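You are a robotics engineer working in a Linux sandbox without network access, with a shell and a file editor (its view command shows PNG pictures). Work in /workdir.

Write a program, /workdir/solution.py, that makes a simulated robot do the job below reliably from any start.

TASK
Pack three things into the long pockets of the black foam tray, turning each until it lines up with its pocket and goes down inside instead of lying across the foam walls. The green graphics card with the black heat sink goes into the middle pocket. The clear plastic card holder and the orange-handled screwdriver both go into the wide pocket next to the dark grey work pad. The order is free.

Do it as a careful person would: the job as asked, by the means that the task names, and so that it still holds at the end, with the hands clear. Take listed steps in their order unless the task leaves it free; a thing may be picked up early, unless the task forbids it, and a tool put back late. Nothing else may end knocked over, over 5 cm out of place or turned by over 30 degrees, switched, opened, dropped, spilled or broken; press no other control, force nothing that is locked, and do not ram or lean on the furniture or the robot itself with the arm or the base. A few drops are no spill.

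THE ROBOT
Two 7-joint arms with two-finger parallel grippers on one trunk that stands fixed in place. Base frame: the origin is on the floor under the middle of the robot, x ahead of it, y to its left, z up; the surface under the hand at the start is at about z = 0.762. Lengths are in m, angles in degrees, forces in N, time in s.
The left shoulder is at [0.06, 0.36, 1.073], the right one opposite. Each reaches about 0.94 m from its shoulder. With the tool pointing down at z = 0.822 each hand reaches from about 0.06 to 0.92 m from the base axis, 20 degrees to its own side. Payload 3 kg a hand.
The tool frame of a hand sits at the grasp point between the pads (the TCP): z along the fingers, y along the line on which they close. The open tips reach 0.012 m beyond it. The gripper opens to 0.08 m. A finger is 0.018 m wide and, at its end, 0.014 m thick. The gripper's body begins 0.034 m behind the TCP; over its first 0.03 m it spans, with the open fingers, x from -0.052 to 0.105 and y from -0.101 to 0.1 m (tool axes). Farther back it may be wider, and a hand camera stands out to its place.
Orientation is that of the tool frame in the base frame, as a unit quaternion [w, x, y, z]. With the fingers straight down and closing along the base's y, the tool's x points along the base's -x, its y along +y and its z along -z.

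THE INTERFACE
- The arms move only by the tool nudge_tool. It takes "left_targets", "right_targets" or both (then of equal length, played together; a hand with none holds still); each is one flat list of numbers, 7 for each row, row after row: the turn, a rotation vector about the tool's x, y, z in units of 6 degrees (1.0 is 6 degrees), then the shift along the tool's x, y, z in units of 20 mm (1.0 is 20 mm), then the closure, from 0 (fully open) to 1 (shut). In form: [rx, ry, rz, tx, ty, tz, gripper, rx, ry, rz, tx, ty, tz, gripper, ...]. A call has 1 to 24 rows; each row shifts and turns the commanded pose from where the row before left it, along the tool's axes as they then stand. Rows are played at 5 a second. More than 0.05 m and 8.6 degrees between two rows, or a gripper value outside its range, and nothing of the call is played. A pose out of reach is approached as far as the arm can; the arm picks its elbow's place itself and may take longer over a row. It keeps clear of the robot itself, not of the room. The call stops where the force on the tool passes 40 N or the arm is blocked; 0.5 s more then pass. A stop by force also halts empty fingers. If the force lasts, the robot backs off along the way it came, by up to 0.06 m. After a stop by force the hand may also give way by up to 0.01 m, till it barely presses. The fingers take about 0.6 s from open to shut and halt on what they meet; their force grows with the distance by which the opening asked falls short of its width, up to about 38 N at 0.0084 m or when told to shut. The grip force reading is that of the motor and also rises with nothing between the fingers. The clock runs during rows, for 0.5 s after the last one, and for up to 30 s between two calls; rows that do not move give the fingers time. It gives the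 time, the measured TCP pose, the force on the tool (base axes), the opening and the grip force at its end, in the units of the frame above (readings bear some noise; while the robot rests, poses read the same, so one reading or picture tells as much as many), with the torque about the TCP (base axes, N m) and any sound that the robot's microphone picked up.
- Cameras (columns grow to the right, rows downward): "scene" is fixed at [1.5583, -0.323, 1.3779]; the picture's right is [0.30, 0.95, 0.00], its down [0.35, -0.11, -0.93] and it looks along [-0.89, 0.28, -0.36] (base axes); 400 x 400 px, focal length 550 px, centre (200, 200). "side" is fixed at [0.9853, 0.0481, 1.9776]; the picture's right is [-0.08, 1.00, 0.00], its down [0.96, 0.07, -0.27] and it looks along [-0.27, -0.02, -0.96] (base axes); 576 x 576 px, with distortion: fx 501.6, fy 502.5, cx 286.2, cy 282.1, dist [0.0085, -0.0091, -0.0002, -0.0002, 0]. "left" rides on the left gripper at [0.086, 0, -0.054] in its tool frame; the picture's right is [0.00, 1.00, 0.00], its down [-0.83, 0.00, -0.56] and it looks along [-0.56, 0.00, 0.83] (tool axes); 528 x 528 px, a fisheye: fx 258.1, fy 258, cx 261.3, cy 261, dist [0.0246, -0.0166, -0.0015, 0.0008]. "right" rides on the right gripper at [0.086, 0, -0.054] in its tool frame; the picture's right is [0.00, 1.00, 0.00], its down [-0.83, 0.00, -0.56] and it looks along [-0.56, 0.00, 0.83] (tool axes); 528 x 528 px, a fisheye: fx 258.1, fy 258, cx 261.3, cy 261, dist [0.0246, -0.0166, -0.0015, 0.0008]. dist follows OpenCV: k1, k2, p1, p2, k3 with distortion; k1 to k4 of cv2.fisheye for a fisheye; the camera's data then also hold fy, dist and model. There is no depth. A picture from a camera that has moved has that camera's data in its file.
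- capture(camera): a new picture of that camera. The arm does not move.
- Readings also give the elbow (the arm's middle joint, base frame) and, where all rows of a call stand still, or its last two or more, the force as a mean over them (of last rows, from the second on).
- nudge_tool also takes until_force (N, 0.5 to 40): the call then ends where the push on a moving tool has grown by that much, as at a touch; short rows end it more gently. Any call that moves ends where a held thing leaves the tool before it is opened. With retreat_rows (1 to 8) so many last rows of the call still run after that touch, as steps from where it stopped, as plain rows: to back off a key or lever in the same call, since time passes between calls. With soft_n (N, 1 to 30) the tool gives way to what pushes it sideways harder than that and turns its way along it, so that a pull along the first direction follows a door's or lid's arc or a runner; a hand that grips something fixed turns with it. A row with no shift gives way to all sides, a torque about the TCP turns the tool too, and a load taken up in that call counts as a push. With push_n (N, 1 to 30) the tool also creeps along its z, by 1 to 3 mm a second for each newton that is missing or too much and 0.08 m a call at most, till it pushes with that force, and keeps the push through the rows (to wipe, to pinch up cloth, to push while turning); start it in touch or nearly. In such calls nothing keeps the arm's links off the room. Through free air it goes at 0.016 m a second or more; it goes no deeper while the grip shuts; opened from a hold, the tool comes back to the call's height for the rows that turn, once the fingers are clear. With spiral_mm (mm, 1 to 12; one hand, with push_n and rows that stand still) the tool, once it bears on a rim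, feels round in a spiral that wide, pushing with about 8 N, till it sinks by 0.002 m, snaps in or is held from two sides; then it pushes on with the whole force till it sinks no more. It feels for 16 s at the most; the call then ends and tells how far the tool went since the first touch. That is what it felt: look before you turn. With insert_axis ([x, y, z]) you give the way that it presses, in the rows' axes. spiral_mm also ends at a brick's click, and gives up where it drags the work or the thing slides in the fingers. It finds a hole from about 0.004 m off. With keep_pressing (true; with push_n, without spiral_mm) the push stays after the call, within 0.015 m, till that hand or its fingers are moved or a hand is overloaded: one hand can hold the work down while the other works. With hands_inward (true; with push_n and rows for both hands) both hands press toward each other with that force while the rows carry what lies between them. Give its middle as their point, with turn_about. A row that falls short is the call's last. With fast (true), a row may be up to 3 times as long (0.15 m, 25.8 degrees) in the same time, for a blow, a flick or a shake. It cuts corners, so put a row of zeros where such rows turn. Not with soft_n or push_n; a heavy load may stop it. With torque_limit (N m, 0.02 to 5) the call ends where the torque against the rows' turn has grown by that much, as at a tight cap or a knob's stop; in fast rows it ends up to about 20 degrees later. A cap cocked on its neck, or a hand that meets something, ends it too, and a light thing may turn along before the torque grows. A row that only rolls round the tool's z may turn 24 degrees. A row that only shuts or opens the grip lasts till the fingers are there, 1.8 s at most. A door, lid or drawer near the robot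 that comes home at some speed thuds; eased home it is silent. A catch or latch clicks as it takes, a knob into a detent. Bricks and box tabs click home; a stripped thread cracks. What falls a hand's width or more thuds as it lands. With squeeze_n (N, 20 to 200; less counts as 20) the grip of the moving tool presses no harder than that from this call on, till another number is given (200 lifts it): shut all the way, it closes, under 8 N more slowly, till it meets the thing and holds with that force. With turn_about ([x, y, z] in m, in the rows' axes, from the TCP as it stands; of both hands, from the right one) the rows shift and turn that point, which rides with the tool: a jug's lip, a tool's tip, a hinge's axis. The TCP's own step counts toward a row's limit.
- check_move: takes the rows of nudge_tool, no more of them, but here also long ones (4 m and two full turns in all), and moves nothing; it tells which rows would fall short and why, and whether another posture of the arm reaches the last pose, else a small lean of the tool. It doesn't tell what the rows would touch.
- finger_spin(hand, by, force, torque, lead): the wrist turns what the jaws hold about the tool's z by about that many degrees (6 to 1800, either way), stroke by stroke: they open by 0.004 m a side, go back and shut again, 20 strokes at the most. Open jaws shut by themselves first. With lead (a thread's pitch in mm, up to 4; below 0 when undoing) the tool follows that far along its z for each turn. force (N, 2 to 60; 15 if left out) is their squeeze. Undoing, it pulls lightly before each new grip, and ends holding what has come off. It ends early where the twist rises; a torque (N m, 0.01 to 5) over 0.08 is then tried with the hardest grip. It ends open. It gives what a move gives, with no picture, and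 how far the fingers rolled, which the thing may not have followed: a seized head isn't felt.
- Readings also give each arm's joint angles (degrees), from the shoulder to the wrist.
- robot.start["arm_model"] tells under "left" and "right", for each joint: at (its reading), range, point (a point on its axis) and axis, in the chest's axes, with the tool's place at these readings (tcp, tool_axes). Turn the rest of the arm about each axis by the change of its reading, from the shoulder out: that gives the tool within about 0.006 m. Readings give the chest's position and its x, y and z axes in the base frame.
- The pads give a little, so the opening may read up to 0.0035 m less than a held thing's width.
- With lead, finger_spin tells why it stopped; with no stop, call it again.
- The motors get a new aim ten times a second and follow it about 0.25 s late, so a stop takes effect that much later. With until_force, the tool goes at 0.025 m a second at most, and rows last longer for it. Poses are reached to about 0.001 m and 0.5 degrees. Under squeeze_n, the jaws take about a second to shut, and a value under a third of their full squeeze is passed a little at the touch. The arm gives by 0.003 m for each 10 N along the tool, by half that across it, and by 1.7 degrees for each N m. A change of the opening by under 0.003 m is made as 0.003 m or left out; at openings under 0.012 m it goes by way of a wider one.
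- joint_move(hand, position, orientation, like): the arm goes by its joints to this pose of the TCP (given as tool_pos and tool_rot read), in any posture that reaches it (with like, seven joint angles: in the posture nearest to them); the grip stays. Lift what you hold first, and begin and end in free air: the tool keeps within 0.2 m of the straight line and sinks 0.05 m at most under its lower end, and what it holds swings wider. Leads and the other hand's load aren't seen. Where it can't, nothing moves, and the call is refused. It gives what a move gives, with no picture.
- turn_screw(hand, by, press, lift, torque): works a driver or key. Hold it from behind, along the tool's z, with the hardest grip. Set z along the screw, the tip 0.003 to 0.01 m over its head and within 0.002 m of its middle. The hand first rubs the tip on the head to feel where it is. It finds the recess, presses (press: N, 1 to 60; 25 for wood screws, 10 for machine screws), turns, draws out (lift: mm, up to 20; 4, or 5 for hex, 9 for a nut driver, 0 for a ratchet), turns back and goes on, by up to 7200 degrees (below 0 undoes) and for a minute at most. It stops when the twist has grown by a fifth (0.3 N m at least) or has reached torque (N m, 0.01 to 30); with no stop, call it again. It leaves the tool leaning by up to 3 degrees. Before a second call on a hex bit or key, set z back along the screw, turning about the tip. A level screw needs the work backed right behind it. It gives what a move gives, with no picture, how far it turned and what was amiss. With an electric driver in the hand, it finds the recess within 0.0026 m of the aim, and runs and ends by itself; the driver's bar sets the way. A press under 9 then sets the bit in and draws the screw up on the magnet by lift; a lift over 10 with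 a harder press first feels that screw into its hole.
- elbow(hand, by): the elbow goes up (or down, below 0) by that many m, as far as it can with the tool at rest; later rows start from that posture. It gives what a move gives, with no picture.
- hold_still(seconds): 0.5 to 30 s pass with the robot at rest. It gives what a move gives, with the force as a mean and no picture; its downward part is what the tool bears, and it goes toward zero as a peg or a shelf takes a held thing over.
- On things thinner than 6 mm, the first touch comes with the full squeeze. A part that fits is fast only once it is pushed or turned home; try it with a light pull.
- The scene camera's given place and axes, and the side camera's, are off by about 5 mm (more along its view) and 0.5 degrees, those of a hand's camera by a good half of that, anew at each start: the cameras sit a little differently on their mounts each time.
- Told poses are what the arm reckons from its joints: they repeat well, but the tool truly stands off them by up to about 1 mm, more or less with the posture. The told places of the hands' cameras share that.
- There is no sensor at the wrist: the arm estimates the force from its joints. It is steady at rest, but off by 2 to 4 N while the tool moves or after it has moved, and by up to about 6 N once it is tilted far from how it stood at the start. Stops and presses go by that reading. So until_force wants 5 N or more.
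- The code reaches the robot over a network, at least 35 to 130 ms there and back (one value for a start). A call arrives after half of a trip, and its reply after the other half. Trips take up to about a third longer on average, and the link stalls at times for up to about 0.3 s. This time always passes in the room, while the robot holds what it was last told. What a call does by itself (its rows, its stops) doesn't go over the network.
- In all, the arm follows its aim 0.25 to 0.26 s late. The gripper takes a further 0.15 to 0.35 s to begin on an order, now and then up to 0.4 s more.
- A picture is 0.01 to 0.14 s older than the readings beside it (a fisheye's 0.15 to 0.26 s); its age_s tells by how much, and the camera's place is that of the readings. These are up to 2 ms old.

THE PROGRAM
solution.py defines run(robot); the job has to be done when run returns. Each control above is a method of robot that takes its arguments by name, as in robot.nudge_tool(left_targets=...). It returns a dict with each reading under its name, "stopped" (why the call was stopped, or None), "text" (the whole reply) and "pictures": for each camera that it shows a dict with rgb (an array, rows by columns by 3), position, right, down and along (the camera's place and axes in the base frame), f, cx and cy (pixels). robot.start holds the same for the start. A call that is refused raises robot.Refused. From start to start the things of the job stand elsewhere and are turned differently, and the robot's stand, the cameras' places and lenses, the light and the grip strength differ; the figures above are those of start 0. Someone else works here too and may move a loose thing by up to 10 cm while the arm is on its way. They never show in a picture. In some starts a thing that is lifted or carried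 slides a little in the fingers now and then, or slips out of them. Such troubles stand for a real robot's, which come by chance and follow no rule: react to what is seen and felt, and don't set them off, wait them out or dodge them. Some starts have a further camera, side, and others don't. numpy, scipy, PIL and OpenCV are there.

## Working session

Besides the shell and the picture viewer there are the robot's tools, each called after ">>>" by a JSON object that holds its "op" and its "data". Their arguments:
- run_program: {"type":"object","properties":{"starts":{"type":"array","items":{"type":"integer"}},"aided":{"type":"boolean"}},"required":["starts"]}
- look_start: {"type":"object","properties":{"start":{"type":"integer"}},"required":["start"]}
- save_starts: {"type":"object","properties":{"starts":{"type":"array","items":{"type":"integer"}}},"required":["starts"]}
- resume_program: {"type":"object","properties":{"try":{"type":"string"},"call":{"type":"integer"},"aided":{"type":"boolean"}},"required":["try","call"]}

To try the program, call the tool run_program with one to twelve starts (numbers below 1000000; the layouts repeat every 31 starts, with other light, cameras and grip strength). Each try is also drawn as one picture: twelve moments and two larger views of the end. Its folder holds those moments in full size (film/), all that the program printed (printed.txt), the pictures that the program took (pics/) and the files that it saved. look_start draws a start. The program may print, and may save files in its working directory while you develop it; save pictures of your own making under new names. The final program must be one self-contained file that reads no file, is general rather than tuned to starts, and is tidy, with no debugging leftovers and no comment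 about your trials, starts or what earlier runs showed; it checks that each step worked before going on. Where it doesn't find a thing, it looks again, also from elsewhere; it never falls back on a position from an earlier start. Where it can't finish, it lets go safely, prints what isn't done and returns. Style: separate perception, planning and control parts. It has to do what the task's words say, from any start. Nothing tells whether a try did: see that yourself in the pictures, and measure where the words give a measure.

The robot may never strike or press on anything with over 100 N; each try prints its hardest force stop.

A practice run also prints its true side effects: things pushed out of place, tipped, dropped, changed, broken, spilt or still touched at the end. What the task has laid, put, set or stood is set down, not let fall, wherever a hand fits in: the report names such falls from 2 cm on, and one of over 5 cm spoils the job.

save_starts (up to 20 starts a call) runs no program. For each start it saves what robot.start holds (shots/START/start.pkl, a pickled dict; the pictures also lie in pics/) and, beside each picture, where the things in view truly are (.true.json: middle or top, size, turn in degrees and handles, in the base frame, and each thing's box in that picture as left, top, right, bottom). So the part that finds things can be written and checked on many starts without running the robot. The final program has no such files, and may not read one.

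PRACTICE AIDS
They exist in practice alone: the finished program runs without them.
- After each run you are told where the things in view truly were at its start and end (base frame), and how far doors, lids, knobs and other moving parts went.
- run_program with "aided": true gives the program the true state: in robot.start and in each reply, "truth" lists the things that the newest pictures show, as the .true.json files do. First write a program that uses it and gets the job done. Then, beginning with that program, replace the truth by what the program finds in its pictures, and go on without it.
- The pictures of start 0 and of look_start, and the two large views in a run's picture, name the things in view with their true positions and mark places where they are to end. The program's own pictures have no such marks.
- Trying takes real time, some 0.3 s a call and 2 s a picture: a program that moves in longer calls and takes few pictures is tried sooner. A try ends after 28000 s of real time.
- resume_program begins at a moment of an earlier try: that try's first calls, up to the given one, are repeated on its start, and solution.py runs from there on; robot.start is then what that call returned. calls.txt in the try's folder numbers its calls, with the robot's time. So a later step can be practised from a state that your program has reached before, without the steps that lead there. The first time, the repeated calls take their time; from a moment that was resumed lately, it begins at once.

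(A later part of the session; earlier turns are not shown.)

```bash
cd /workdir; ls; wc -l src/*.py dev/*.py; cat src/a_head.py src/b_shapes.py
```

```text
build.sh
dev
pics
runs
shots
solution.py
src
start0
    90 src/a_head.py
   283 src/b_shapes.py
   247 src/c_perc.py
   355 src/d_plan.py
   405 src/e_ctrl.py
    31 dev/base.py
    53 dev/cam.py
     8 dev/ed.py
    43 dev/feas.py
    24 dev/feas2.py
    66 dev/footer.py
    44 dev/kin.py
    27 dev/lg.py
     7 dev/m0.py
     9 dev/m1.py
    12 dev/m2.py
     9 dev/mont.py
    61 dev/outl.py
    27 dev/p1.py
     7 dev/p2.py
    10 dev/p3.py
     5 dev/s1.py
    18 dev/summ.py
    23 dev/t1.py
    29 dev/t2.py
    14 dev/t3.py
  1907 total
"""Pack the graphics card, the card holder and the screwdriver into the foam tray.

Parts: shapes (what the things measure), perception (outline matching in the hand cameras),
planning (reach, clearance, grasps, placements) and control (moves, checks, retries).

Poses are 4 x 4 matrices, in m. Once the tray is found, all is reckoned in the tray frame: its
origin lies on the floor under the middle of the wide pocket's bench-side end, x runs along the
pockets, y points toward the work pad and z up.
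"""
import copy
import itertools
from dataclasses import dataclass, replace

import cv2
import numpy as np
from scipy.spatial import cKDTree
from scipy.spatial.transform import Rotation

RANDOM = np.random.default_rng(0)


# ======================================================================================
# Poses
# ======================================================================================

def shift(x=0.0, y=0.0, z=0.0):
    pose = np.eye(4)
    pose[:3, 3] = x, y, z
    return pose


def turn(axes, degrees):
    rotations = Rotation.from_euler(axes, degrees, degrees=True).as_matrix()
    return compose(rotations, np.zeros(rotations.shape[:-1]))


def compose(rotations, positions):
    poses = np.zeros(np.shape(positions)[:-1] + (4, 4))
    poses[..., :3, :3], poses[..., :3, 3], poses[..., 3, 3] = rotations, positions, 1.0
    return poses


def apply(poses, points):
    """The points (k, 3) as each of the poses (..., 4, 4) carries them: (..., k, 3)."""
    return points @ np.swapaxes(poses[..., :3, :3], -1, -2) + poses[..., None, :3, 3]


def rotation_between(a, b):
    """Rotation vector, in the outer frame, that turns the poses a into the poses b."""
    return Rotation.from_matrix(b[..., :3, :3] @ np.swapaxes(a[..., :3, :3], -1, -2)).as_rotvec()


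def degrees_between(a, b):
    return np.degrees(np.linalg.norm(rotation_between(a, b), axis=-1))


def distance_between(a, b):
    return np.linalg.norm(a[..., :3, 3] - b[..., :3, 3], axis=-1)


def heading(pose):
    """Direction of the pose's x axis seen from above, in degrees."""
    return np.degrees(np.arctan2(pose[..., 1, 0], pose[..., 0, 0]))


def tilt(poses):
    """By how many degrees tools point away from straight down."""
    return np.degrees(np.arccos(np.clip(-poses[..., 2, 2], -1, 1)))


def blend(a, b, shares):
    """Poses on the straight way from a to b."""
    shares = np.reshape(shares, (-1, 1))
    return compose(Rotation.from_rotvec(shares * rotation_between(a, b)).as_matrix() @ a[..., :3, :3],
                   a[..., :3, 3] + shares * (b - a)[..., :3, 3])


def raised(poses, by):
    poses = np.array(poses)
    poses[..., 2, 3] += by
    return poses


def wrapped(angle):
    return (angle + np.pi) % (2 * np.pi) - np.pi


inverse = np.linalg.inv
ABOUT = turn("z", 180)
DOWN = turn("y", 180)  # fingers straight down, camera on the -x side


# ======================================================================================
# Shapes
# ======================================================================================

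BENCH_TOP, POCKET_FLOOR, FOAM_TOP, PAD_TOP = 0.762, 0.777, 0.8556, 0.8575
POCKET_LENGTH = 0.537
WIDE_POCKET, MIDDLE_POCKET = (-0.0485, 0.0485), (-0.196, -0.090)
BENCH = (-0.342, -0.063), (-0.129, 0.95)
WORK_AREA = (-0.4, 0.6), (-0.35, 0.9)

# The work station as blocks (x span, y span, top, turn); later ones replace earlier ones.
STATION = [((-0.063, 0.7), (-0.9, 1.2), 0.765, 0),  # conveyor
           (*BENCH, BENCH_TOP, 0),
           ((-0.045, 0.58), (-0.32, 0.65), POCKET_FLOOR, 0),  # pallet
           ((-0.03, 0.565), (-0.307, 0.106), FOAM_TOP, 0),
           ((0.0, POCKET_LENGTH), WIDE_POCKET, POCKET_FLOOR, 0),
           ((0.0, POCKET_LENGTH), MIDDLE_POCKET, POCKET_FLOOR, 0),
           ((-0.033, 0.58), (0.106, 0.635), PAD_TOP, 0),
           ((0.0, 0.6), (0.635, 1.2), 0.9, 0),  # parts bins
           ((0.085, 0.5), (0.167, 0.55), 1.04, 3),  # computer case
           ((0.015, 0.375), (-0.30, -0.26), 1.095, 0)]  # its side panel

OPEN = 0.08
CAMERA_PLACE, CAMERA_AXIS = np.array([0.086, 0.0, -0.054]), np.array([-0.562, 0.0, 0.827])
# Blocks of the gripper in the tool frame: its body, a bracket and the camera.
HAND_BLOCKS = [((-0.016, 0.016), (-0.098, 0.098), (-0.040, -0.034)),
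               ((-0.020, 0.020), (-0.102, 0.102), (-0.115, -0.040)),
               ((-0.052, -0.020), (-0.018, 0.018), (-0.082, -0.045)),
               ((0.070, 0.105), (-0.016, 0.016), (-0.085, -0.050))]
# Sections of a finger: z, and how far its inner and outer sides lie outside the opening.
FINGER = np.array([(0.011, 0.0, 0.0145), (-0.005, 0.0, 0.015), (-0.022, 0.016, 0.026), (-0.035, 0.008, 0.026)])


def steps(span, spacing):
    return np.linspace(*span, 1 + int(np.ceil(abs(span[1] - span[0]) / spacing)))


def block(xs, ys, zs, spacing, faces=False):
    """Points on the edges of a block, or all over its faces."""
    points = np.array(list(itertools.product(*(steps(span, spacing) for span in (xs, ys, zs)))))
    at_ends = np.isclose(points[:, :, None], np.array([xs, ys, zs])).any(2).sum(1)
    return points[at_ends >= (1 if faces else 2)]


def finger_sections(width):
    """Corners of the fingers' sections: (finger, section, corner, 3)."""
    return np.array([[[(x, side * (width / 2 + y), z) for x in (-0.009, 0.009) for y in ys]
                      for z, *ys in FINGER] for side in (-1, 1)])


HAND_BODY = np.vstack([block(*spans, 0.01) for spans in HAND_BLOCKS[:1] + HAND_BLOCKS[2:]]
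                      + [block(*HAND_BLOCKS[1], 0.015)])


def hand_points(width):
    sections = finger_sections(width)
    between = (sections[:, 1:] + sections[:, :-1]) / 2
    return np.vstack([HAND_BODY, sections.reshape(-1, 3), between.reshape(-1, 3)])


# Cues are made of the logarithms of red, green and blue, so that steps in them do not depend on
# the camera's brightness or colour cast. A step of 1 is a clear edge.
CUES = {"pale": lambda r, g, b: r / 0.12,
        "dark": lambda r, g, b: -g / 0.3,
        "green": lambda r, g, b: (g - 0.8 * r - 0.2 * b) / 0.15,
        "foam": lambda r, g, b: (r - 0.5 * g) / 0.15,
        "gold": lambda r, g, b: (r - b) / 0.5,
        "blue": lambda r, g, b: (b - 0.4 * r - 0.6 * g) / 0.3,
        "orange": lambda r, g, b: np.clip(np.minimum(r - g - 0.15, g - b) / 0.15, 0, 3),
        "any": lambda r, g, b: (r + 3 * g + b) / 1.0}


class Outline:
    """Points on the edges that a thing shows, each with its outward direction and its cue."""

    def __init__(self, spacing, round_about_x=False):
        self.spacing, self.round_about_x = spacing, round_about_x
        self.points, self.normals = np.zeros((0, 3)), np.zeros((0, 3))
        self.depths, self.cues = np.zeros(0), np.zeros(0, int)

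    def line(self, cue, a, b, normal, depth=1.0):
        """An edge from a to b; the cue is higher for as far as `depth` inside it."""
        count = max(1, round(np.linalg.norm(np.subtract(b, a)) / self.spacing))
        along = (np.arange(count)[:, None] + 0.5) / count
        self.points = np.vstack([self.points, a + along * np.subtract(b, a)])
        self.normals = np.vstack([self.normals, [np.divide(normal, np.linalg.norm(normal))] * count])
        self.depths = np.append(self.depths, [depth] * count)
        self.cues = np.append(self.cues, [list(CUES).index(cue)] * count)
        return self

    def box(self, cue, xs, ys, z, depth=None, hole=False):
        """The four edges of a level rectangle."""
        sign = -1 if hole else 1
        depth = min(np.ptp(xs), np.ptp(ys)) / 2 if depth is None else depth
        for end, side in enumerate((-sign, sign)):
            self.line(cue, (xs[end], ys[0], z), (xs[end], ys[1], z), (side, 0, 0), depth)
            self.line(cue, (xs[0], ys[end], z), (xs[1], ys[end], z), (0, side, 0), depth)
        return self


def fingers_outline():
    """The open fingers, as their own camera sees them."""
    outline = Outline(0.002).line("any", (0.0164, -0.025, -0.0341), (0.0164, 0.025, -0.0341), (0, 0, 1))
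    for s in (-1, 1):
        for cue, a, b, normal, depth in (
                ("dark", (0.009, 0.05, 0.0105), (0.009, 0.05, -0.0045), (0, 1, 0), 0.004),
                ("dark", (0.007, 0.05, -0.0052), (-0.008, 0.0495, -0.0052), (0, 1, -1), 0.004),
                ("any", (0.009, 0.0553, 0.0105), (0.009, 0.0553, -0.0045), (0, 1, 0), 0.002),
                ("any", (0.009, 0.041, 0.0105), (0.009, 0.055, 0.0105), (0, 0, 1), 1),
                ("any", (0.0105, 0.056, -0.0065), (0.0105, 0.0664, -0.022), (0, 0.83, 0.56), 1),
                ("any", (0.0105, 0.0664, -0.023), (0.0105, 0.0664, -0.032), (0, 1, 0), 1),
                ("any", (-0.0105, 0.0495, -0.006), (-0.0105, 0.057, -0.019), (0, -0.83, -0.56), 1)):
            a, b, normal = np.multiply([a, b, normal], (1, s, 1))
            outline.line(cue, a + (-0.0016, 0, 0.0009), b + (-0.0016, 0, 0.0009), normal, depth)
    return outline


def tray_outline():
    outline = Outline(0.015)
    for ys in (WIDE_POCKET, MIDDLE_POCKET):
        outline.box("foam", (0, POCKET_LENGTH), ys, FOAM_TOP, depth=0.02, hole=True)
        outline.line("foam", (0, ys[0], FOAM_TOP), (0, ys[1], FOAM_TOP), (1, 0, 0), 0.015)
    outline.line("foam", (-0.03, -0.26, FOAM_TOP), (-0.03, 0.05, FOAM_TOP), (-1, 0, 0), 0.015)
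    outline.line("foam", (0, -0.245, FOAM_TOP), (0.15, -0.245, FOAM_TOP), (0, -1, 0), 0.02)
    outline.line("green", (-0.03, 0.12, PAD_TOP), (-0.03, 0.4, PAD_TOP), (1, 0, 0), 0.003)
    return outline.line("green", (0, 0.11, PAD_TOP), (0.4, 0.11, PAD_TOP), (0, 1, 0), 0.008)


@dataclass(eq=False)
class Grasp:
    pose: np.ndarray  # of the tool, in the thing's frame
    squared: np.ndarray  # the same once the closing fingers have turned the thing square to them
    width: float
    opening: float
    cost: float


def grasp_at(place, lean, width, opening, cost, roll=0, skew=0):
    """A grasp from above that closes along the place's y axis and leans about that axis."""
    tool = turn("y", lean) @ DOWN
    return Grasp(place @ turn("z", skew) @ turn("x", roll) @ tool, place @ tool, width, opening, cost)


@dataclass(eq=False)
class Thing:
    """A thing of the job. Its x axis runs along its length."""
    name: str
    pocket: tuple
    outline: Outline
    skin: np.ndarray  # points all over it
    middle: np.ndarray  # of its mass
    rests: list  # its poses on a level surface at z = 0, the usual one first
    grasps: list
    blind_side: float = 0.0  # cost of having the camera toward its +x end or, below 0, its -x end
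    swing: float = 0.0  # by how many degrees it may be let turn between the pads

    def __post_init__(self):
        self.points, self.corners = self.thinned(0.011), self.thinned(0.035)
        self.rests = [shift(z=-apply(rest, self.skin)[:, 2].min()) @ rest for rest in self.rests]
        self.grasps = [grasp for grasp in self.grasps if self.clears_hand(grasp)]
        self.grasps = [replace(grasp, pose=grasp.pose @ about, squared=grasp.squared @ about,
                               cost=grasp.cost + max(0, self.blind_side * np.sign((grasp.squared @ about)[0, 0])))
                       for grasp in self.grasps for about in (np.eye(4), ABOUT)]

    def thinned(self, spacing):
        """Its outermost points, and others at about the given spacing."""
        outermost = (self.skin @ np.array(list(itertools.product((-1, -0.1, 0.1, 1), repeat=3))).T).argmax(0)
        others = np.unique(np.round(self.skin / spacing), axis=0, return_index=True)[1]
        return self.skin[np.union1d(outermost, others)]

    def clears_hand(self, grasp):
        points = apply(inverse(grasp.pose), self.skin)
        return not any(((points > low - 0.002) & (points < high + 0.002)).all(1).any()
                       for low, high in np.transpose(HAND_BLOCKS, (0, 2, 1)))


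def graphics_card():
    sink = (-0.014, 0.060), (-0.026, 0.020)
    outline = Outline(0.005).box("dark", *sink, 0.013)
    outline.box("gold", (-0.030, 0.050), (-0.042, -0.034), 0.002)
    outline.box("blue", (-0.076, -0.062), (-0.0205, 0.0075), 0.013)
    outline.line("any", (-0.075, 0.027, 0.002), (0.078, 0.027, 0.002), (0, 1, 0), 0.003)
    outline.line("any", (0.078, -0.034, 0.002), (0.078, 0.027, 0.002), (1, 0, 0), 0.003)
    outline.line("any", (-0.075, -0.034, 0.002), (-0.032, -0.034, 0.002), (0, -1, 0))
    outline.line("pale", (-0.0775, -0.0425, 0.015), (-0.0775, 0.0425, 0.015), (-1, 0, 0), 0)
    skin = np.vstack([block(*spans, 0.003, faces=True) for spans in (
        ((-0.078, 0.078), (-0.034, 0.027), (0, 0.003)), ((-0.03, 0.05), (-0.042, -0.034), (0, 0.003)),
        (*sink, (0.003, 0.014)), ((-0.079, -0.077), (-0.0425, 0.0425), (0, 0.015)))])
    grasps = [grasp_at(shift(x, -0.003, 0.0165), lean, 0.046, 0.062,
                       abs(x - 0.025) / 0.05 + (lean / 20) ** 2 + abs(roll) / 5, roll)
              for x in (0.005, 0.025, 0.045) for lean in range(-32, 33, 8) for roll in (-6, 0, 6)]
    return Thing("graphics card", MIDDLE_POCKET, outline, skin, np.array([0.005, -0.003, 0.006]),
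                 [np.eye(4)], grasps, blind_side=1.0)


def card_holder():
    """A plate with a rim, and a V-shaped spring strip that stands out over one side."""
    plate, strip = ((-0.0685, 0.0685), (-0.012, 0.0355)), (-0.0392, -0.019)
    tip, ends = (-0.038, 0.044), ((0.033, 0.031), (0.033, 0.005))
    outline = Outline(0.005).box("pale", *plate, 0.0095, depth=0.0007)
    outline.line("pale", (0.031, -0.012, 0.0095), (0.031, 0.0355, 0.0095), (1, 0, 0), 0)
    outline.line("pale", (strip[0], *tip), (strip[1], *tip), (0, -1, 0))
    for xs in ((-0.0535, -0.04), (0.04, 0.0535)):
        outline.box("pale", xs, (-0.002, 0.0255), 0.002, hole=True)
    for (x, side), end in itertools.product(zip(strip, (-1, 1)), ends):
        outline.line("pale", (x, *tip), (x, *end), (side, 0, 0), 0.01)
    skin = np.vstack([block(*plate, (0, 0.01), 0.003, faces=True)]
                     + [np.linspace((x, *tip), (x, *end), 25) for x in steps(strip, 0.003) for end in ends])
    leans = list(itertools.product(range(-40, 41, 8), (-6, 0, 6)))
    grasps = [grasp_at(shift(-0.029, -0.008, 0.035) @ turn("z", 90), lean, 0.02, 0.045,
                       (lean / 25) ** 2 + abs(roll) / 5, roll) for lean, roll in leans]
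    grasps += [grasp_at(shift(0.012, 0.012, 0.015), lean, 0.0475, 0.068,
                        0.4 + (lean / 25) ** 2 + abs(roll) / 5, roll) for lean, roll in leans]
    return Thing("card holder", WIDE_POCKET, outline, skin, np.array([0.0, 0.01, 0.008]), [np.eye(4)], grasps)


def screwdriver():
    """Its origin is the middle of the handle, its x axis points to the tip."""
    profile = ((-0.055, 0.0115), (-0.053, 0.0135), (-0.043, 0.0158), (-0.015, 0.016), (0.005, 0.015),
               (0.023, 0.0128), (0.043, 0.0135), (0.053, 0.0135), (0.054, 0.003), (0.187, 0.003))
    outline = Outline(0.004, round_about_x=True)
    for s in (-1, 1):
        for (x0, r0), (x1, r1) in zip(profile[1:5], profile[2:6]):
            outline.line("orange", (x0, s * r0, 0), (x1, s * r1, 0), (0, s, 0), 0.006)
        outline.line("orange", (0.043, s * 0.0135, 0), (0.052, s * 0.0135, 0), (0, s, 0), 0.01)
        outline.line("orange", (-0.055, s * 0.011, -0.006), (-0.055, 0, -0.0125), (-1, 0, -0.5), 0.01)
        outline.line("orange", (0.053, s * 0.011, 0.007), (0.053, 0, 0.013), (1, 0, 0.5), 0.004)
        outline.line("orange", (0.042, s * 0.01, -0.007), (0.042, 0, -0.0125), (-1, 0, 0), 0.004)
    for x, s in zip((0.06, 0.085, 0.11, 0.135, 0.16), itertools.cycle((-1, 1))):
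        outline.line("any", (x, s * 0.003, 0), (x + 0.016, s * 0.003, 0), (0, s, 0), 0.003)
    xs = steps((-0.055, 0.187), 0.003)
    skin = np.array([(x, r * np.cos(a), r * np.sin(a)) for x, r in zip(xs, np.interp(xs, *zip(*profile)))
                     for a in np.radians(np.arange(0, 360, 30 if r > 0.005 else 90))])
    grasps = [grasp_at(shift(x, 0, 0.003), -lean, 0.031, opening,
                       cost + (0.06 - opening) * 50 + (lean / 45) ** 2 + (skew / 9) ** 2 + (roll / 12) ** 2, roll, skew)
              for x, cost in ((-0.042, 3.0), (-0.037, 1.2), (-0.032, 0.5), (-0.012, 0.0))
              for lean in (0, 15, 30, 38, 45, 52) for skew in (-8, 0, 4, 8, 12)
              for roll in (-20, -8, 0, 4, 8, 20) for opening in (0.043, 0.06)]
    return Thing("screwdriver", WIDE_POCKET, outline, skin, np.array([0.015, 0.0, 0.0]), [turn("y", 2.5)],
                 grasps, blind_side=-8.0, swing=40.0)


MARGINS = np.array([-0.003, 0.001, 0.002, 0.003, 0.005, 0.008, 0.016])
SHRUNK, TIGHT, WIDENED, ROOMY = 0, 1, 4, 5  # indices of margins


class Terrain:
    """A height map of the station and of things on it, widened sideways by each of the margins."""
    CELL, CORNER, SIZE = 0.001, np.array([-0.42, -0.42]), (1050, 1400)

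    def __init__(self, things=()):
        heights, piled = np.zeros((2, *self.SIZE), np.float32)
        for xs, ys, top, yaw in STATION:
            corners = apply(turn("z", yaw), np.array([(x, y, 0) for x in xs for y in ys]))[[0, 1, 3, 2]]
            cells = (corners[:, :2] - self.CORNER) / self.CELL - 0.5
            cv2.fillConvexPoly(heights, (16 * cells[:, ::-1]).round().astype(np.int32), top, shift=4)
        for thing, pose in things:
            points = apply(pose, thing.skin)
            np.maximum.at(piled.ravel(), self.cells(points), points[:, 2])
        heights = np.maximum(heights, cv2.dilate(piled, np.ones((4, 4), np.uint8)))
        self.layers = np.stack([(cv2.dilate if margin > 0 else cv2.erode)(
            heights, np.ones((2 * round(abs(margin) / self.CELL) + 1,) * 2, np.uint8)).ravel() for margin in MARGINS])

    def cells(self, points):
        rows, columns = (np.clip(((points[..., i] - self.CORNER[i]) / self.CELL).astype(np.int32),
                                 0, self.SIZE[i] - 1) for i in range(2))
        return rows * self.SIZE[1] + columns

    def above(self, points, margin):
        """How high each point lies over the terrain."""
        return points[..., 2] - self.layers[margin][self.cells(points)]

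    def gaps(self, points):
        """How far sets of points (..., k, 3) can sink, for each margin from TIGHT on."""
        cells, heights = self.cells(points), np.float32(points[..., 2])
        return np.stack([(heights - layer[cells]).min(-1) for layer in self.layers[TIGHT:]], -1)

    def hides(self, eyes, points, margin=SHRUNK):
        """Whether the terrain hides each of the points (k, 3) from each of the eyes (n, 3)."""
        shares = np.linspace(0.02, 0.9, 45)[:, None, None, None]
        return (self.above(points + shares * (eyes[:, None] - points), margin) < 0).any(0)
```

```bash
cd /workdir; cat src/c_perc.py
```

```text
# ======================================================================================
# Perception
# ======================================================================================

class View:
    """One picture of a fisheye hand camera, with the camera's and the tool's poses."""

    def __init__(self, picture, camera, tool, width):
        self.picture, self.camera, self.tool, self.width = picture, camera, tool, width
        logs = np.log(picture["rgb"].astype(np.float32) + 8.0).transpose(2, 0, 1)
        self.cues, self.blurred = [cue(*logs) for cue in CUES.values()], {}
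        rows, columns = logs.shape[1:]
        self.clear = np.zeros((rows, columns), np.uint8)
        cv2.circle(self.clear, (round(picture["cx"]), round(picture["cy"])), int(0.535 * columns), 1, -1)
        self.clear[[0, -1]] = 0

    def mask_hand(self):
        """Leave out what the gripper hides."""
        to_camera = inverse(self.camera) @ self.tool
        for sections in finger_sections(self.width):
            for part in np.hstack([sections[1:], sections[:-1]]):
                hull = cv2.convexHull(self.pixels(apply(to_camera, part)).round().astype(np.int32))
                cv2.fillConvexPoly(self.clear, hull, 0)
        rim = np.array([(0.019, y, -0.035) for y in np.linspace(-0.12, 0.12, 25)])
        rows, columns = self.clear.shape
        body = np.vstack([self.pixels(apply(to_camera, rim)), [(2 * columns, rows), (-columns, rows)]])
        cv2.fillPoly(self.clear, [body.round().astype(np.int32)], 0)
        self.clear = cv2.erode(self.clear, np.ones((9, 9), np.uint8))
        return self

    def pixels(self, points):
        """Pixels of points given in the camera's frame."""
        x, y, z = (points[..., i].astype(np.float32) for i in range(3))
        radius = np.sqrt(x * x + y * y) + np.float32(1e-9)
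        angle = np.arctan2(radius, z)
        k1, k2, k3, k4 = (float(k) for k in self.picture["dist"])
        a2 = np.minimum(angle * angle, 2.0)
        gain = angle * (1 + a2 * (k1 + a2 * (k2 + a2 * (k3 + a2 * k4)))) / radius
        return np.stack([float(self.picture["f"]) * gain * x + float(self.picture["cx"]),
                         float(self.picture["fy"]) * gain * y + float(self.picture["cy"])], -1)

    def sample(self, points, cues, blur):
        """Values of the cues at points (n, k, 3) of the camera's frame; NaN where hidden."""
        blur = 2.0 ** (np.round(2 * np.log2(np.clip(blur, 0.7, 8.0))) / 2)
        if blur not in self.blurred:
            self.blurred[blur] = np.vstack([np.where(self.clear, cv2.GaussianBlur(cue, (0, 0), blur), np.nan)
                                            for cue in self.cues])
        pixels, rows = self.pixels(points), len(self.clear)
        pixels[..., 1] = np.clip(pixels[..., 1], 0, rows - 1) + rows * cues
        return cv2.remap(self.blurred[blur], pixels, None, cv2.INTER_LINEAR, borderValue=np.nan)

    def responses(self, outline, poses, scale, every=1):
        """How well each edge point shows (-1 to 1, NaN if hidden) for each pose, at a scale in m."""
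        seen = inverse(self.camera) @ poses
        if outline.round_about_x:
            axis, ray = seen[:, :3, 0], seen[:, :3, 3]
            side = np.cross(axis, ray) * np.where((axis * ray).sum(1, keepdims=True) < 0, -1, 1)
            side /= np.linalg.norm(side, axis=1, keepdims=True) + 1e-9
            seen[:, :3, 1], seen[:, :3, 2] = side, np.cross(axis, side)
        points, normals, cues = outline.points[::every], outline.normals[::every], outline.cues[::every]
        inside = points - np.minimum(scale, outline.depths[::every])[:, None] * normals
        middle = seen[:, :3, :3] @ points.mean(0) + seen[:, :3, 3]
        blur = 0.5 * scale * self.picture["f"] / np.linalg.norm(middle, axis=1).mean()
        seen = seen.astype(np.float32)
        step = (self.sample(apply(seen, np.float32(inside)), cues, blur)
                - self.sample(apply(seen, np.float32(points + scale * normals)), cues, blur))
        step = step / np.sqrt(1 + step * step)
        return np.where(cues == list(CUES).index("any"), 1.4 * np.abs(step) - 0.4, step)


def match(outline, views, poses, scale, every=1):
    """Score of each pose: the mean response of the edge points, with hidden ones counting little."""
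    scores = []
    for part in np.array_split(poses, 1 + len(poses) // 4000):
        responses = np.hstack([view.responses(outline, part, scale, every) for view in views])
        shown = np.isfinite(responses).sum(1)
        scores.append(np.nansum(responses, 1) / (0.75 * shown + 0.25 * responses.shape[1]))
    return np.concatenate(scores)


def refine(outline, views, pose, spread, scales, settle=None, count=120):
    """Improve a pose by the cross-entropy method; gives the pose and its score.

    spread: how far it may be off along x, y, z (m) and about them (degrees); zeros stay fixed.
    settle: gives for trial poses those that are possible instead, and how unlikely they are."""
    spread = np.r_[spread[:3], np.radians(spread[3:])]
    mean, cover = np.zeros(6), np.eye(6)

    def tried(trials):
        moves = trials * spread
        poses = compose(Rotation.from_rotvec(moves[:, 3:]).as_matrix() @ pose[:3, :3], pose[:3, 3] + moves[:, :3])
        poses, doubts = settle(poses, moves[:, 2]) if settle else (poses, 0.0)
        return poses, doubts + 0.001 * (trials ** 2).sum(1)

    for scale in np.repeat(scales, 4):
        trials = mean + RANDOM.standard_normal((count, 6)) @ np.linalg.cholesky(cover).T
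        poses, doubts = tried(trials)
        best = trials[np.argsort(doubts - match(outline, views, poses, scale))[:count // 8]]
        cover = 0.3 * cover + 0.7 * (best - mean).T @ (best - mean) / len(best) + 1e-5 * np.eye(6)
        mean = best.mean(0)
    poses, _ = tried(np.array([mean, best[0]]))
    scores = match(outline, views, poses, scales[-1])
    return poses[scores.argmax()], scores.max()


def sweep(outline, views, poses, scale, keep):
    """The best few of many poses, no two of them alike."""
    for every in (5, 1):
        scores = match(outline, views, poses, scale, every)
        poses = poses[np.argsort(-scores)[:max(300, len(poses) // 20)]]
    found = []
    while len(poses) and len(found) < keep:
        found.append(poses[0])
        poses = poses[(distance_between(poses[0], poses) > 2 * scale) | (degrees_between(poses[0], poses) > 25)]
    return found


def grid(xs, ys, spacing, z=0.0):
    return np.array(list(itertools.product(steps(xs, spacing), steps(ys, spacing), [z])))


def pose_grid(places, attitudes, yaws):
    """Each of the attitudes, turned by each of the yaws, at each of the places (n, 3)."""
    turned = np.float32([turn("z", yaw) @ attitude for attitude in attitudes for yaw in yaws])
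    poses = np.repeat(turned[None], len(places), 0)
    poses[..., :3, 3] += places[:, None]
    return poses.reshape(-1, 4, 4)


def scales_for(views, point, coarsest):
    """Scales from the coarsest down to the finest that the views resolve at that point."""
    finest = 1.8 * min(np.linalg.norm(view.camera[:3, 3] - point) / view.picture["f"] for view in views)
    return np.geomspace(max(coarsest, finest), max(finest, 0.001), 4)


def find_mount(picture, told_mount):
    """Where a hand's camera sits on the tool, from how it sees its open fingers."""
    view = View(picture, told_mount, np.eye(4), OPEN)
    fingers, score = refine(fingers_outline(), [view], np.eye(4), (0.003, 0.003, 0.003, 0, 0, 0),
                            (0.003, 0.002, 0.001, 0.0006))
    return inverse(fingers) @ told_mount if score > 0.3 else told_mount


def find_tray(views):
    """The tray's pose anywhere in front of the robot, or None."""
    poses = pose_grid(grid((0.35, 1.0), (-0.5, 0.4), 0.015), [np.eye(4)], np.arange(-90, 91, 3))
    fits = [refine(TRAY, views, pose, (0.008, 0.008, 0, 0, 0, 1.5), (0.008, 0.004, 0.002))
            for pose in sweep(TRAY, views, poses, 0.011, 8)]
    pose, score = max(fits, key=lambda fit: fit[1])
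    return pose if score > TRAY_SEEN else None


def tray_offset(view, doubt):
    """Where a close view shows the tray, if that is off by about `doubt`; or None."""
    pose, score = refine(TRAY, [view], np.eye(4), (doubt, doubt, 0, 0, 0, 100 * doubt),
                         np.geomspace(1.5 * doubt, 0.0012, 3))
    return pose if score > TRAY_SEEN else None


def find_clutter(view):
    """Points of the pockets' floors on which something lies: those that show dark or not green."""
    def cue_at(points, cue):
        return view.sample(apply(inverse(view.camera), points)[None], list(CUES).index(cue), 0.7)[0]

    floor = np.vstack([grid((0.007, POCKET_LENGTH - 0.007), (low + 0.007, high - 0.007), 0.003, POCKET_FLOOR)
                       for low, high in (WIDE_POCKET, MIDDLE_POCKET)])
    floor = floor[~BARE_STATION.hides(view.camera[None, :3, 3], floor + (0, 0, 0.002), WIDENED)[0]]
    foam = grid((0.0, 0.3), (MIDDLE_POCKET[1] + 0.01, WIDE_POCKET[0] - 0.01), 0.01, FOAM_TOP)
    darkness = cue_at(floor, "dark")
    return floor[(cue_at(floor, "green") < np.nanmedian(cue_at(foam, "green")) + 0.7)
                 | (darkness > np.nanmedian(darkness) + 1.7)]


def without_roll(pose, up):
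    """The pose of a round thing, turned about its x axis till its z axis is nearest to `up`."""
    _, y, z = up @ pose[:3, :3]
    return pose @ turn("x", np.degrees(np.arctan2(-y, z)))


def fit_lying(thing, views, terrain, pose, tilt_spread=0.0, reach=0.006):
    """Fit a thing that lies on the terrain near the given pose; gives its pose and score."""
    def settle(poses, offsets):
        poses = raised(poses, offsets - terrain.above(apply(poses, thing.points), SHRUNK).min(1))
        heights = apply(poses, thing.middle[None])[:, 0, 2] - offsets
        return poses, 4 * np.minimum(heights - heights.min(), 0.03)

    spread = (reach, reach, 0.0005 + tilt_spread / 4000, tilt_spread, tilt_spread, 5)
    pose, score = refine(thing.outline, views, pose, spread, scales_for(views, pose[:3, 3], 0.7 * reach), settle)
    return without_roll(pose, np.array([0, 0, 1])) if thing.outline.round_about_x else pose, score


def level(thing, pose):
    """The resting pose that is nearest to the given one."""
    rest = max(thing.rests, key=lambda rest: rest[2, :3] @ pose[2, :3])
    return compose(turn("z", heading(pose @ inverse(rest)))[:3, :3] @ rest[:3, :3], pose[:3, 3])


def best_fit(thing, views, terrain, guesses):
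    """The best fit from some guesses; the thing lies level unless a slant fits clearly better."""
    fits = sorted((fit_lying(thing, views, terrain, level(thing, guess)) for guess in guesses), key=lambda fit: -fit[1])
    starts = [pose for pose, _ in fits[:2]] + [guess for guess in guesses if degrees_between(guess, level(thing, guess)) > 5]
    slanted = max((fit_lying(thing, views, terrain, pose, 9) for pose in starts), key=lambda fit: fit[1])
    return slanted if slanted[1] > fits[0][1] + 0.06 else fits[0]


def guess_lying(thing, views, terrain, xs, ys):
    """Search a stretch of the terrain for a thing; gives the likeliest poses, roughly."""
    places = grid(np.clip(xs, *WORK_AREA[0]), np.clip(ys, *WORK_AREA[1]), 0.008)
    places[:, 2] = -terrain.above(places, SHRUNK)
    shown = np.any([np.isfinite(view.sample(apply(inverse(view.camera), places)[:, None], 0, 1.0)[:, 0])
                    for view in views], 0)
    places = places[shown & (places[:, 2] > BENCH_TOP - 0.01) & (places[:, 2] < PAD_TOP + 0.01)]
    if not len(places):
        return []
    poses = pose_grid(places, thing.rests, np.arange(0, 360, 9))
    for part in np.array_split(poses, 1 + len(poses) // 10000):
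        part[:, 2, 3] -= terrain.above(apply(part, np.float32(thing.corners)), SHRUNK).min(1)
    return [pose.astype(float) for pose in sweep(thing.outline, views, poses, 0.005, 6)]


def fit_held(thing, view, held, slide=0.003, degrees=5):
    """Fit a thing between the fingers near the pose `held` (tool frame); gives that pose and its score.

    It can slide along the pads and turn between them, but hardly in any other way."""
    in_tool = copy.copy(view)
    in_tool.camera = inverse(view.tool) @ view.camera

    def about_pads(poses, _):
        turns = compose(poses[:, :3, :3] @ held[:3, :3].T, poses[:, :3, 3] - held[:3, 3])
        return turns @ held, 0.0

    pose, score = refine(thing.outline, [in_tool], held, (slide, 0.0004, slide, 0.0, degrees, 0.0),
                         scales_for([in_tool], held[:3, 3], 1.3 * slide), about_pads)
    return without_roll(pose, held[:3, 2]) if thing.outline.round_about_x else pose, score


def is_packed(thing, pose):
    """Whether all of the thing lies inside its pocket, under the foam's top."""
    points = apply(pose, thing.points)
    low, high = (0, thing.pocket[0], POCKET_FLOOR), (POCKET_LENGTH, thing.pocket[1], FOAM_TOP - 0.008)
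    return bool(((points > np.subtract(low, 0.008)) & (points < np.add(high, 0.008))).all())


TRAY, BARE_STATION = tray_outline(), Terrain()
TRAY_SEEN, THING_SEEN = 0.35, 0.33  # scores from which a fit is believed
```

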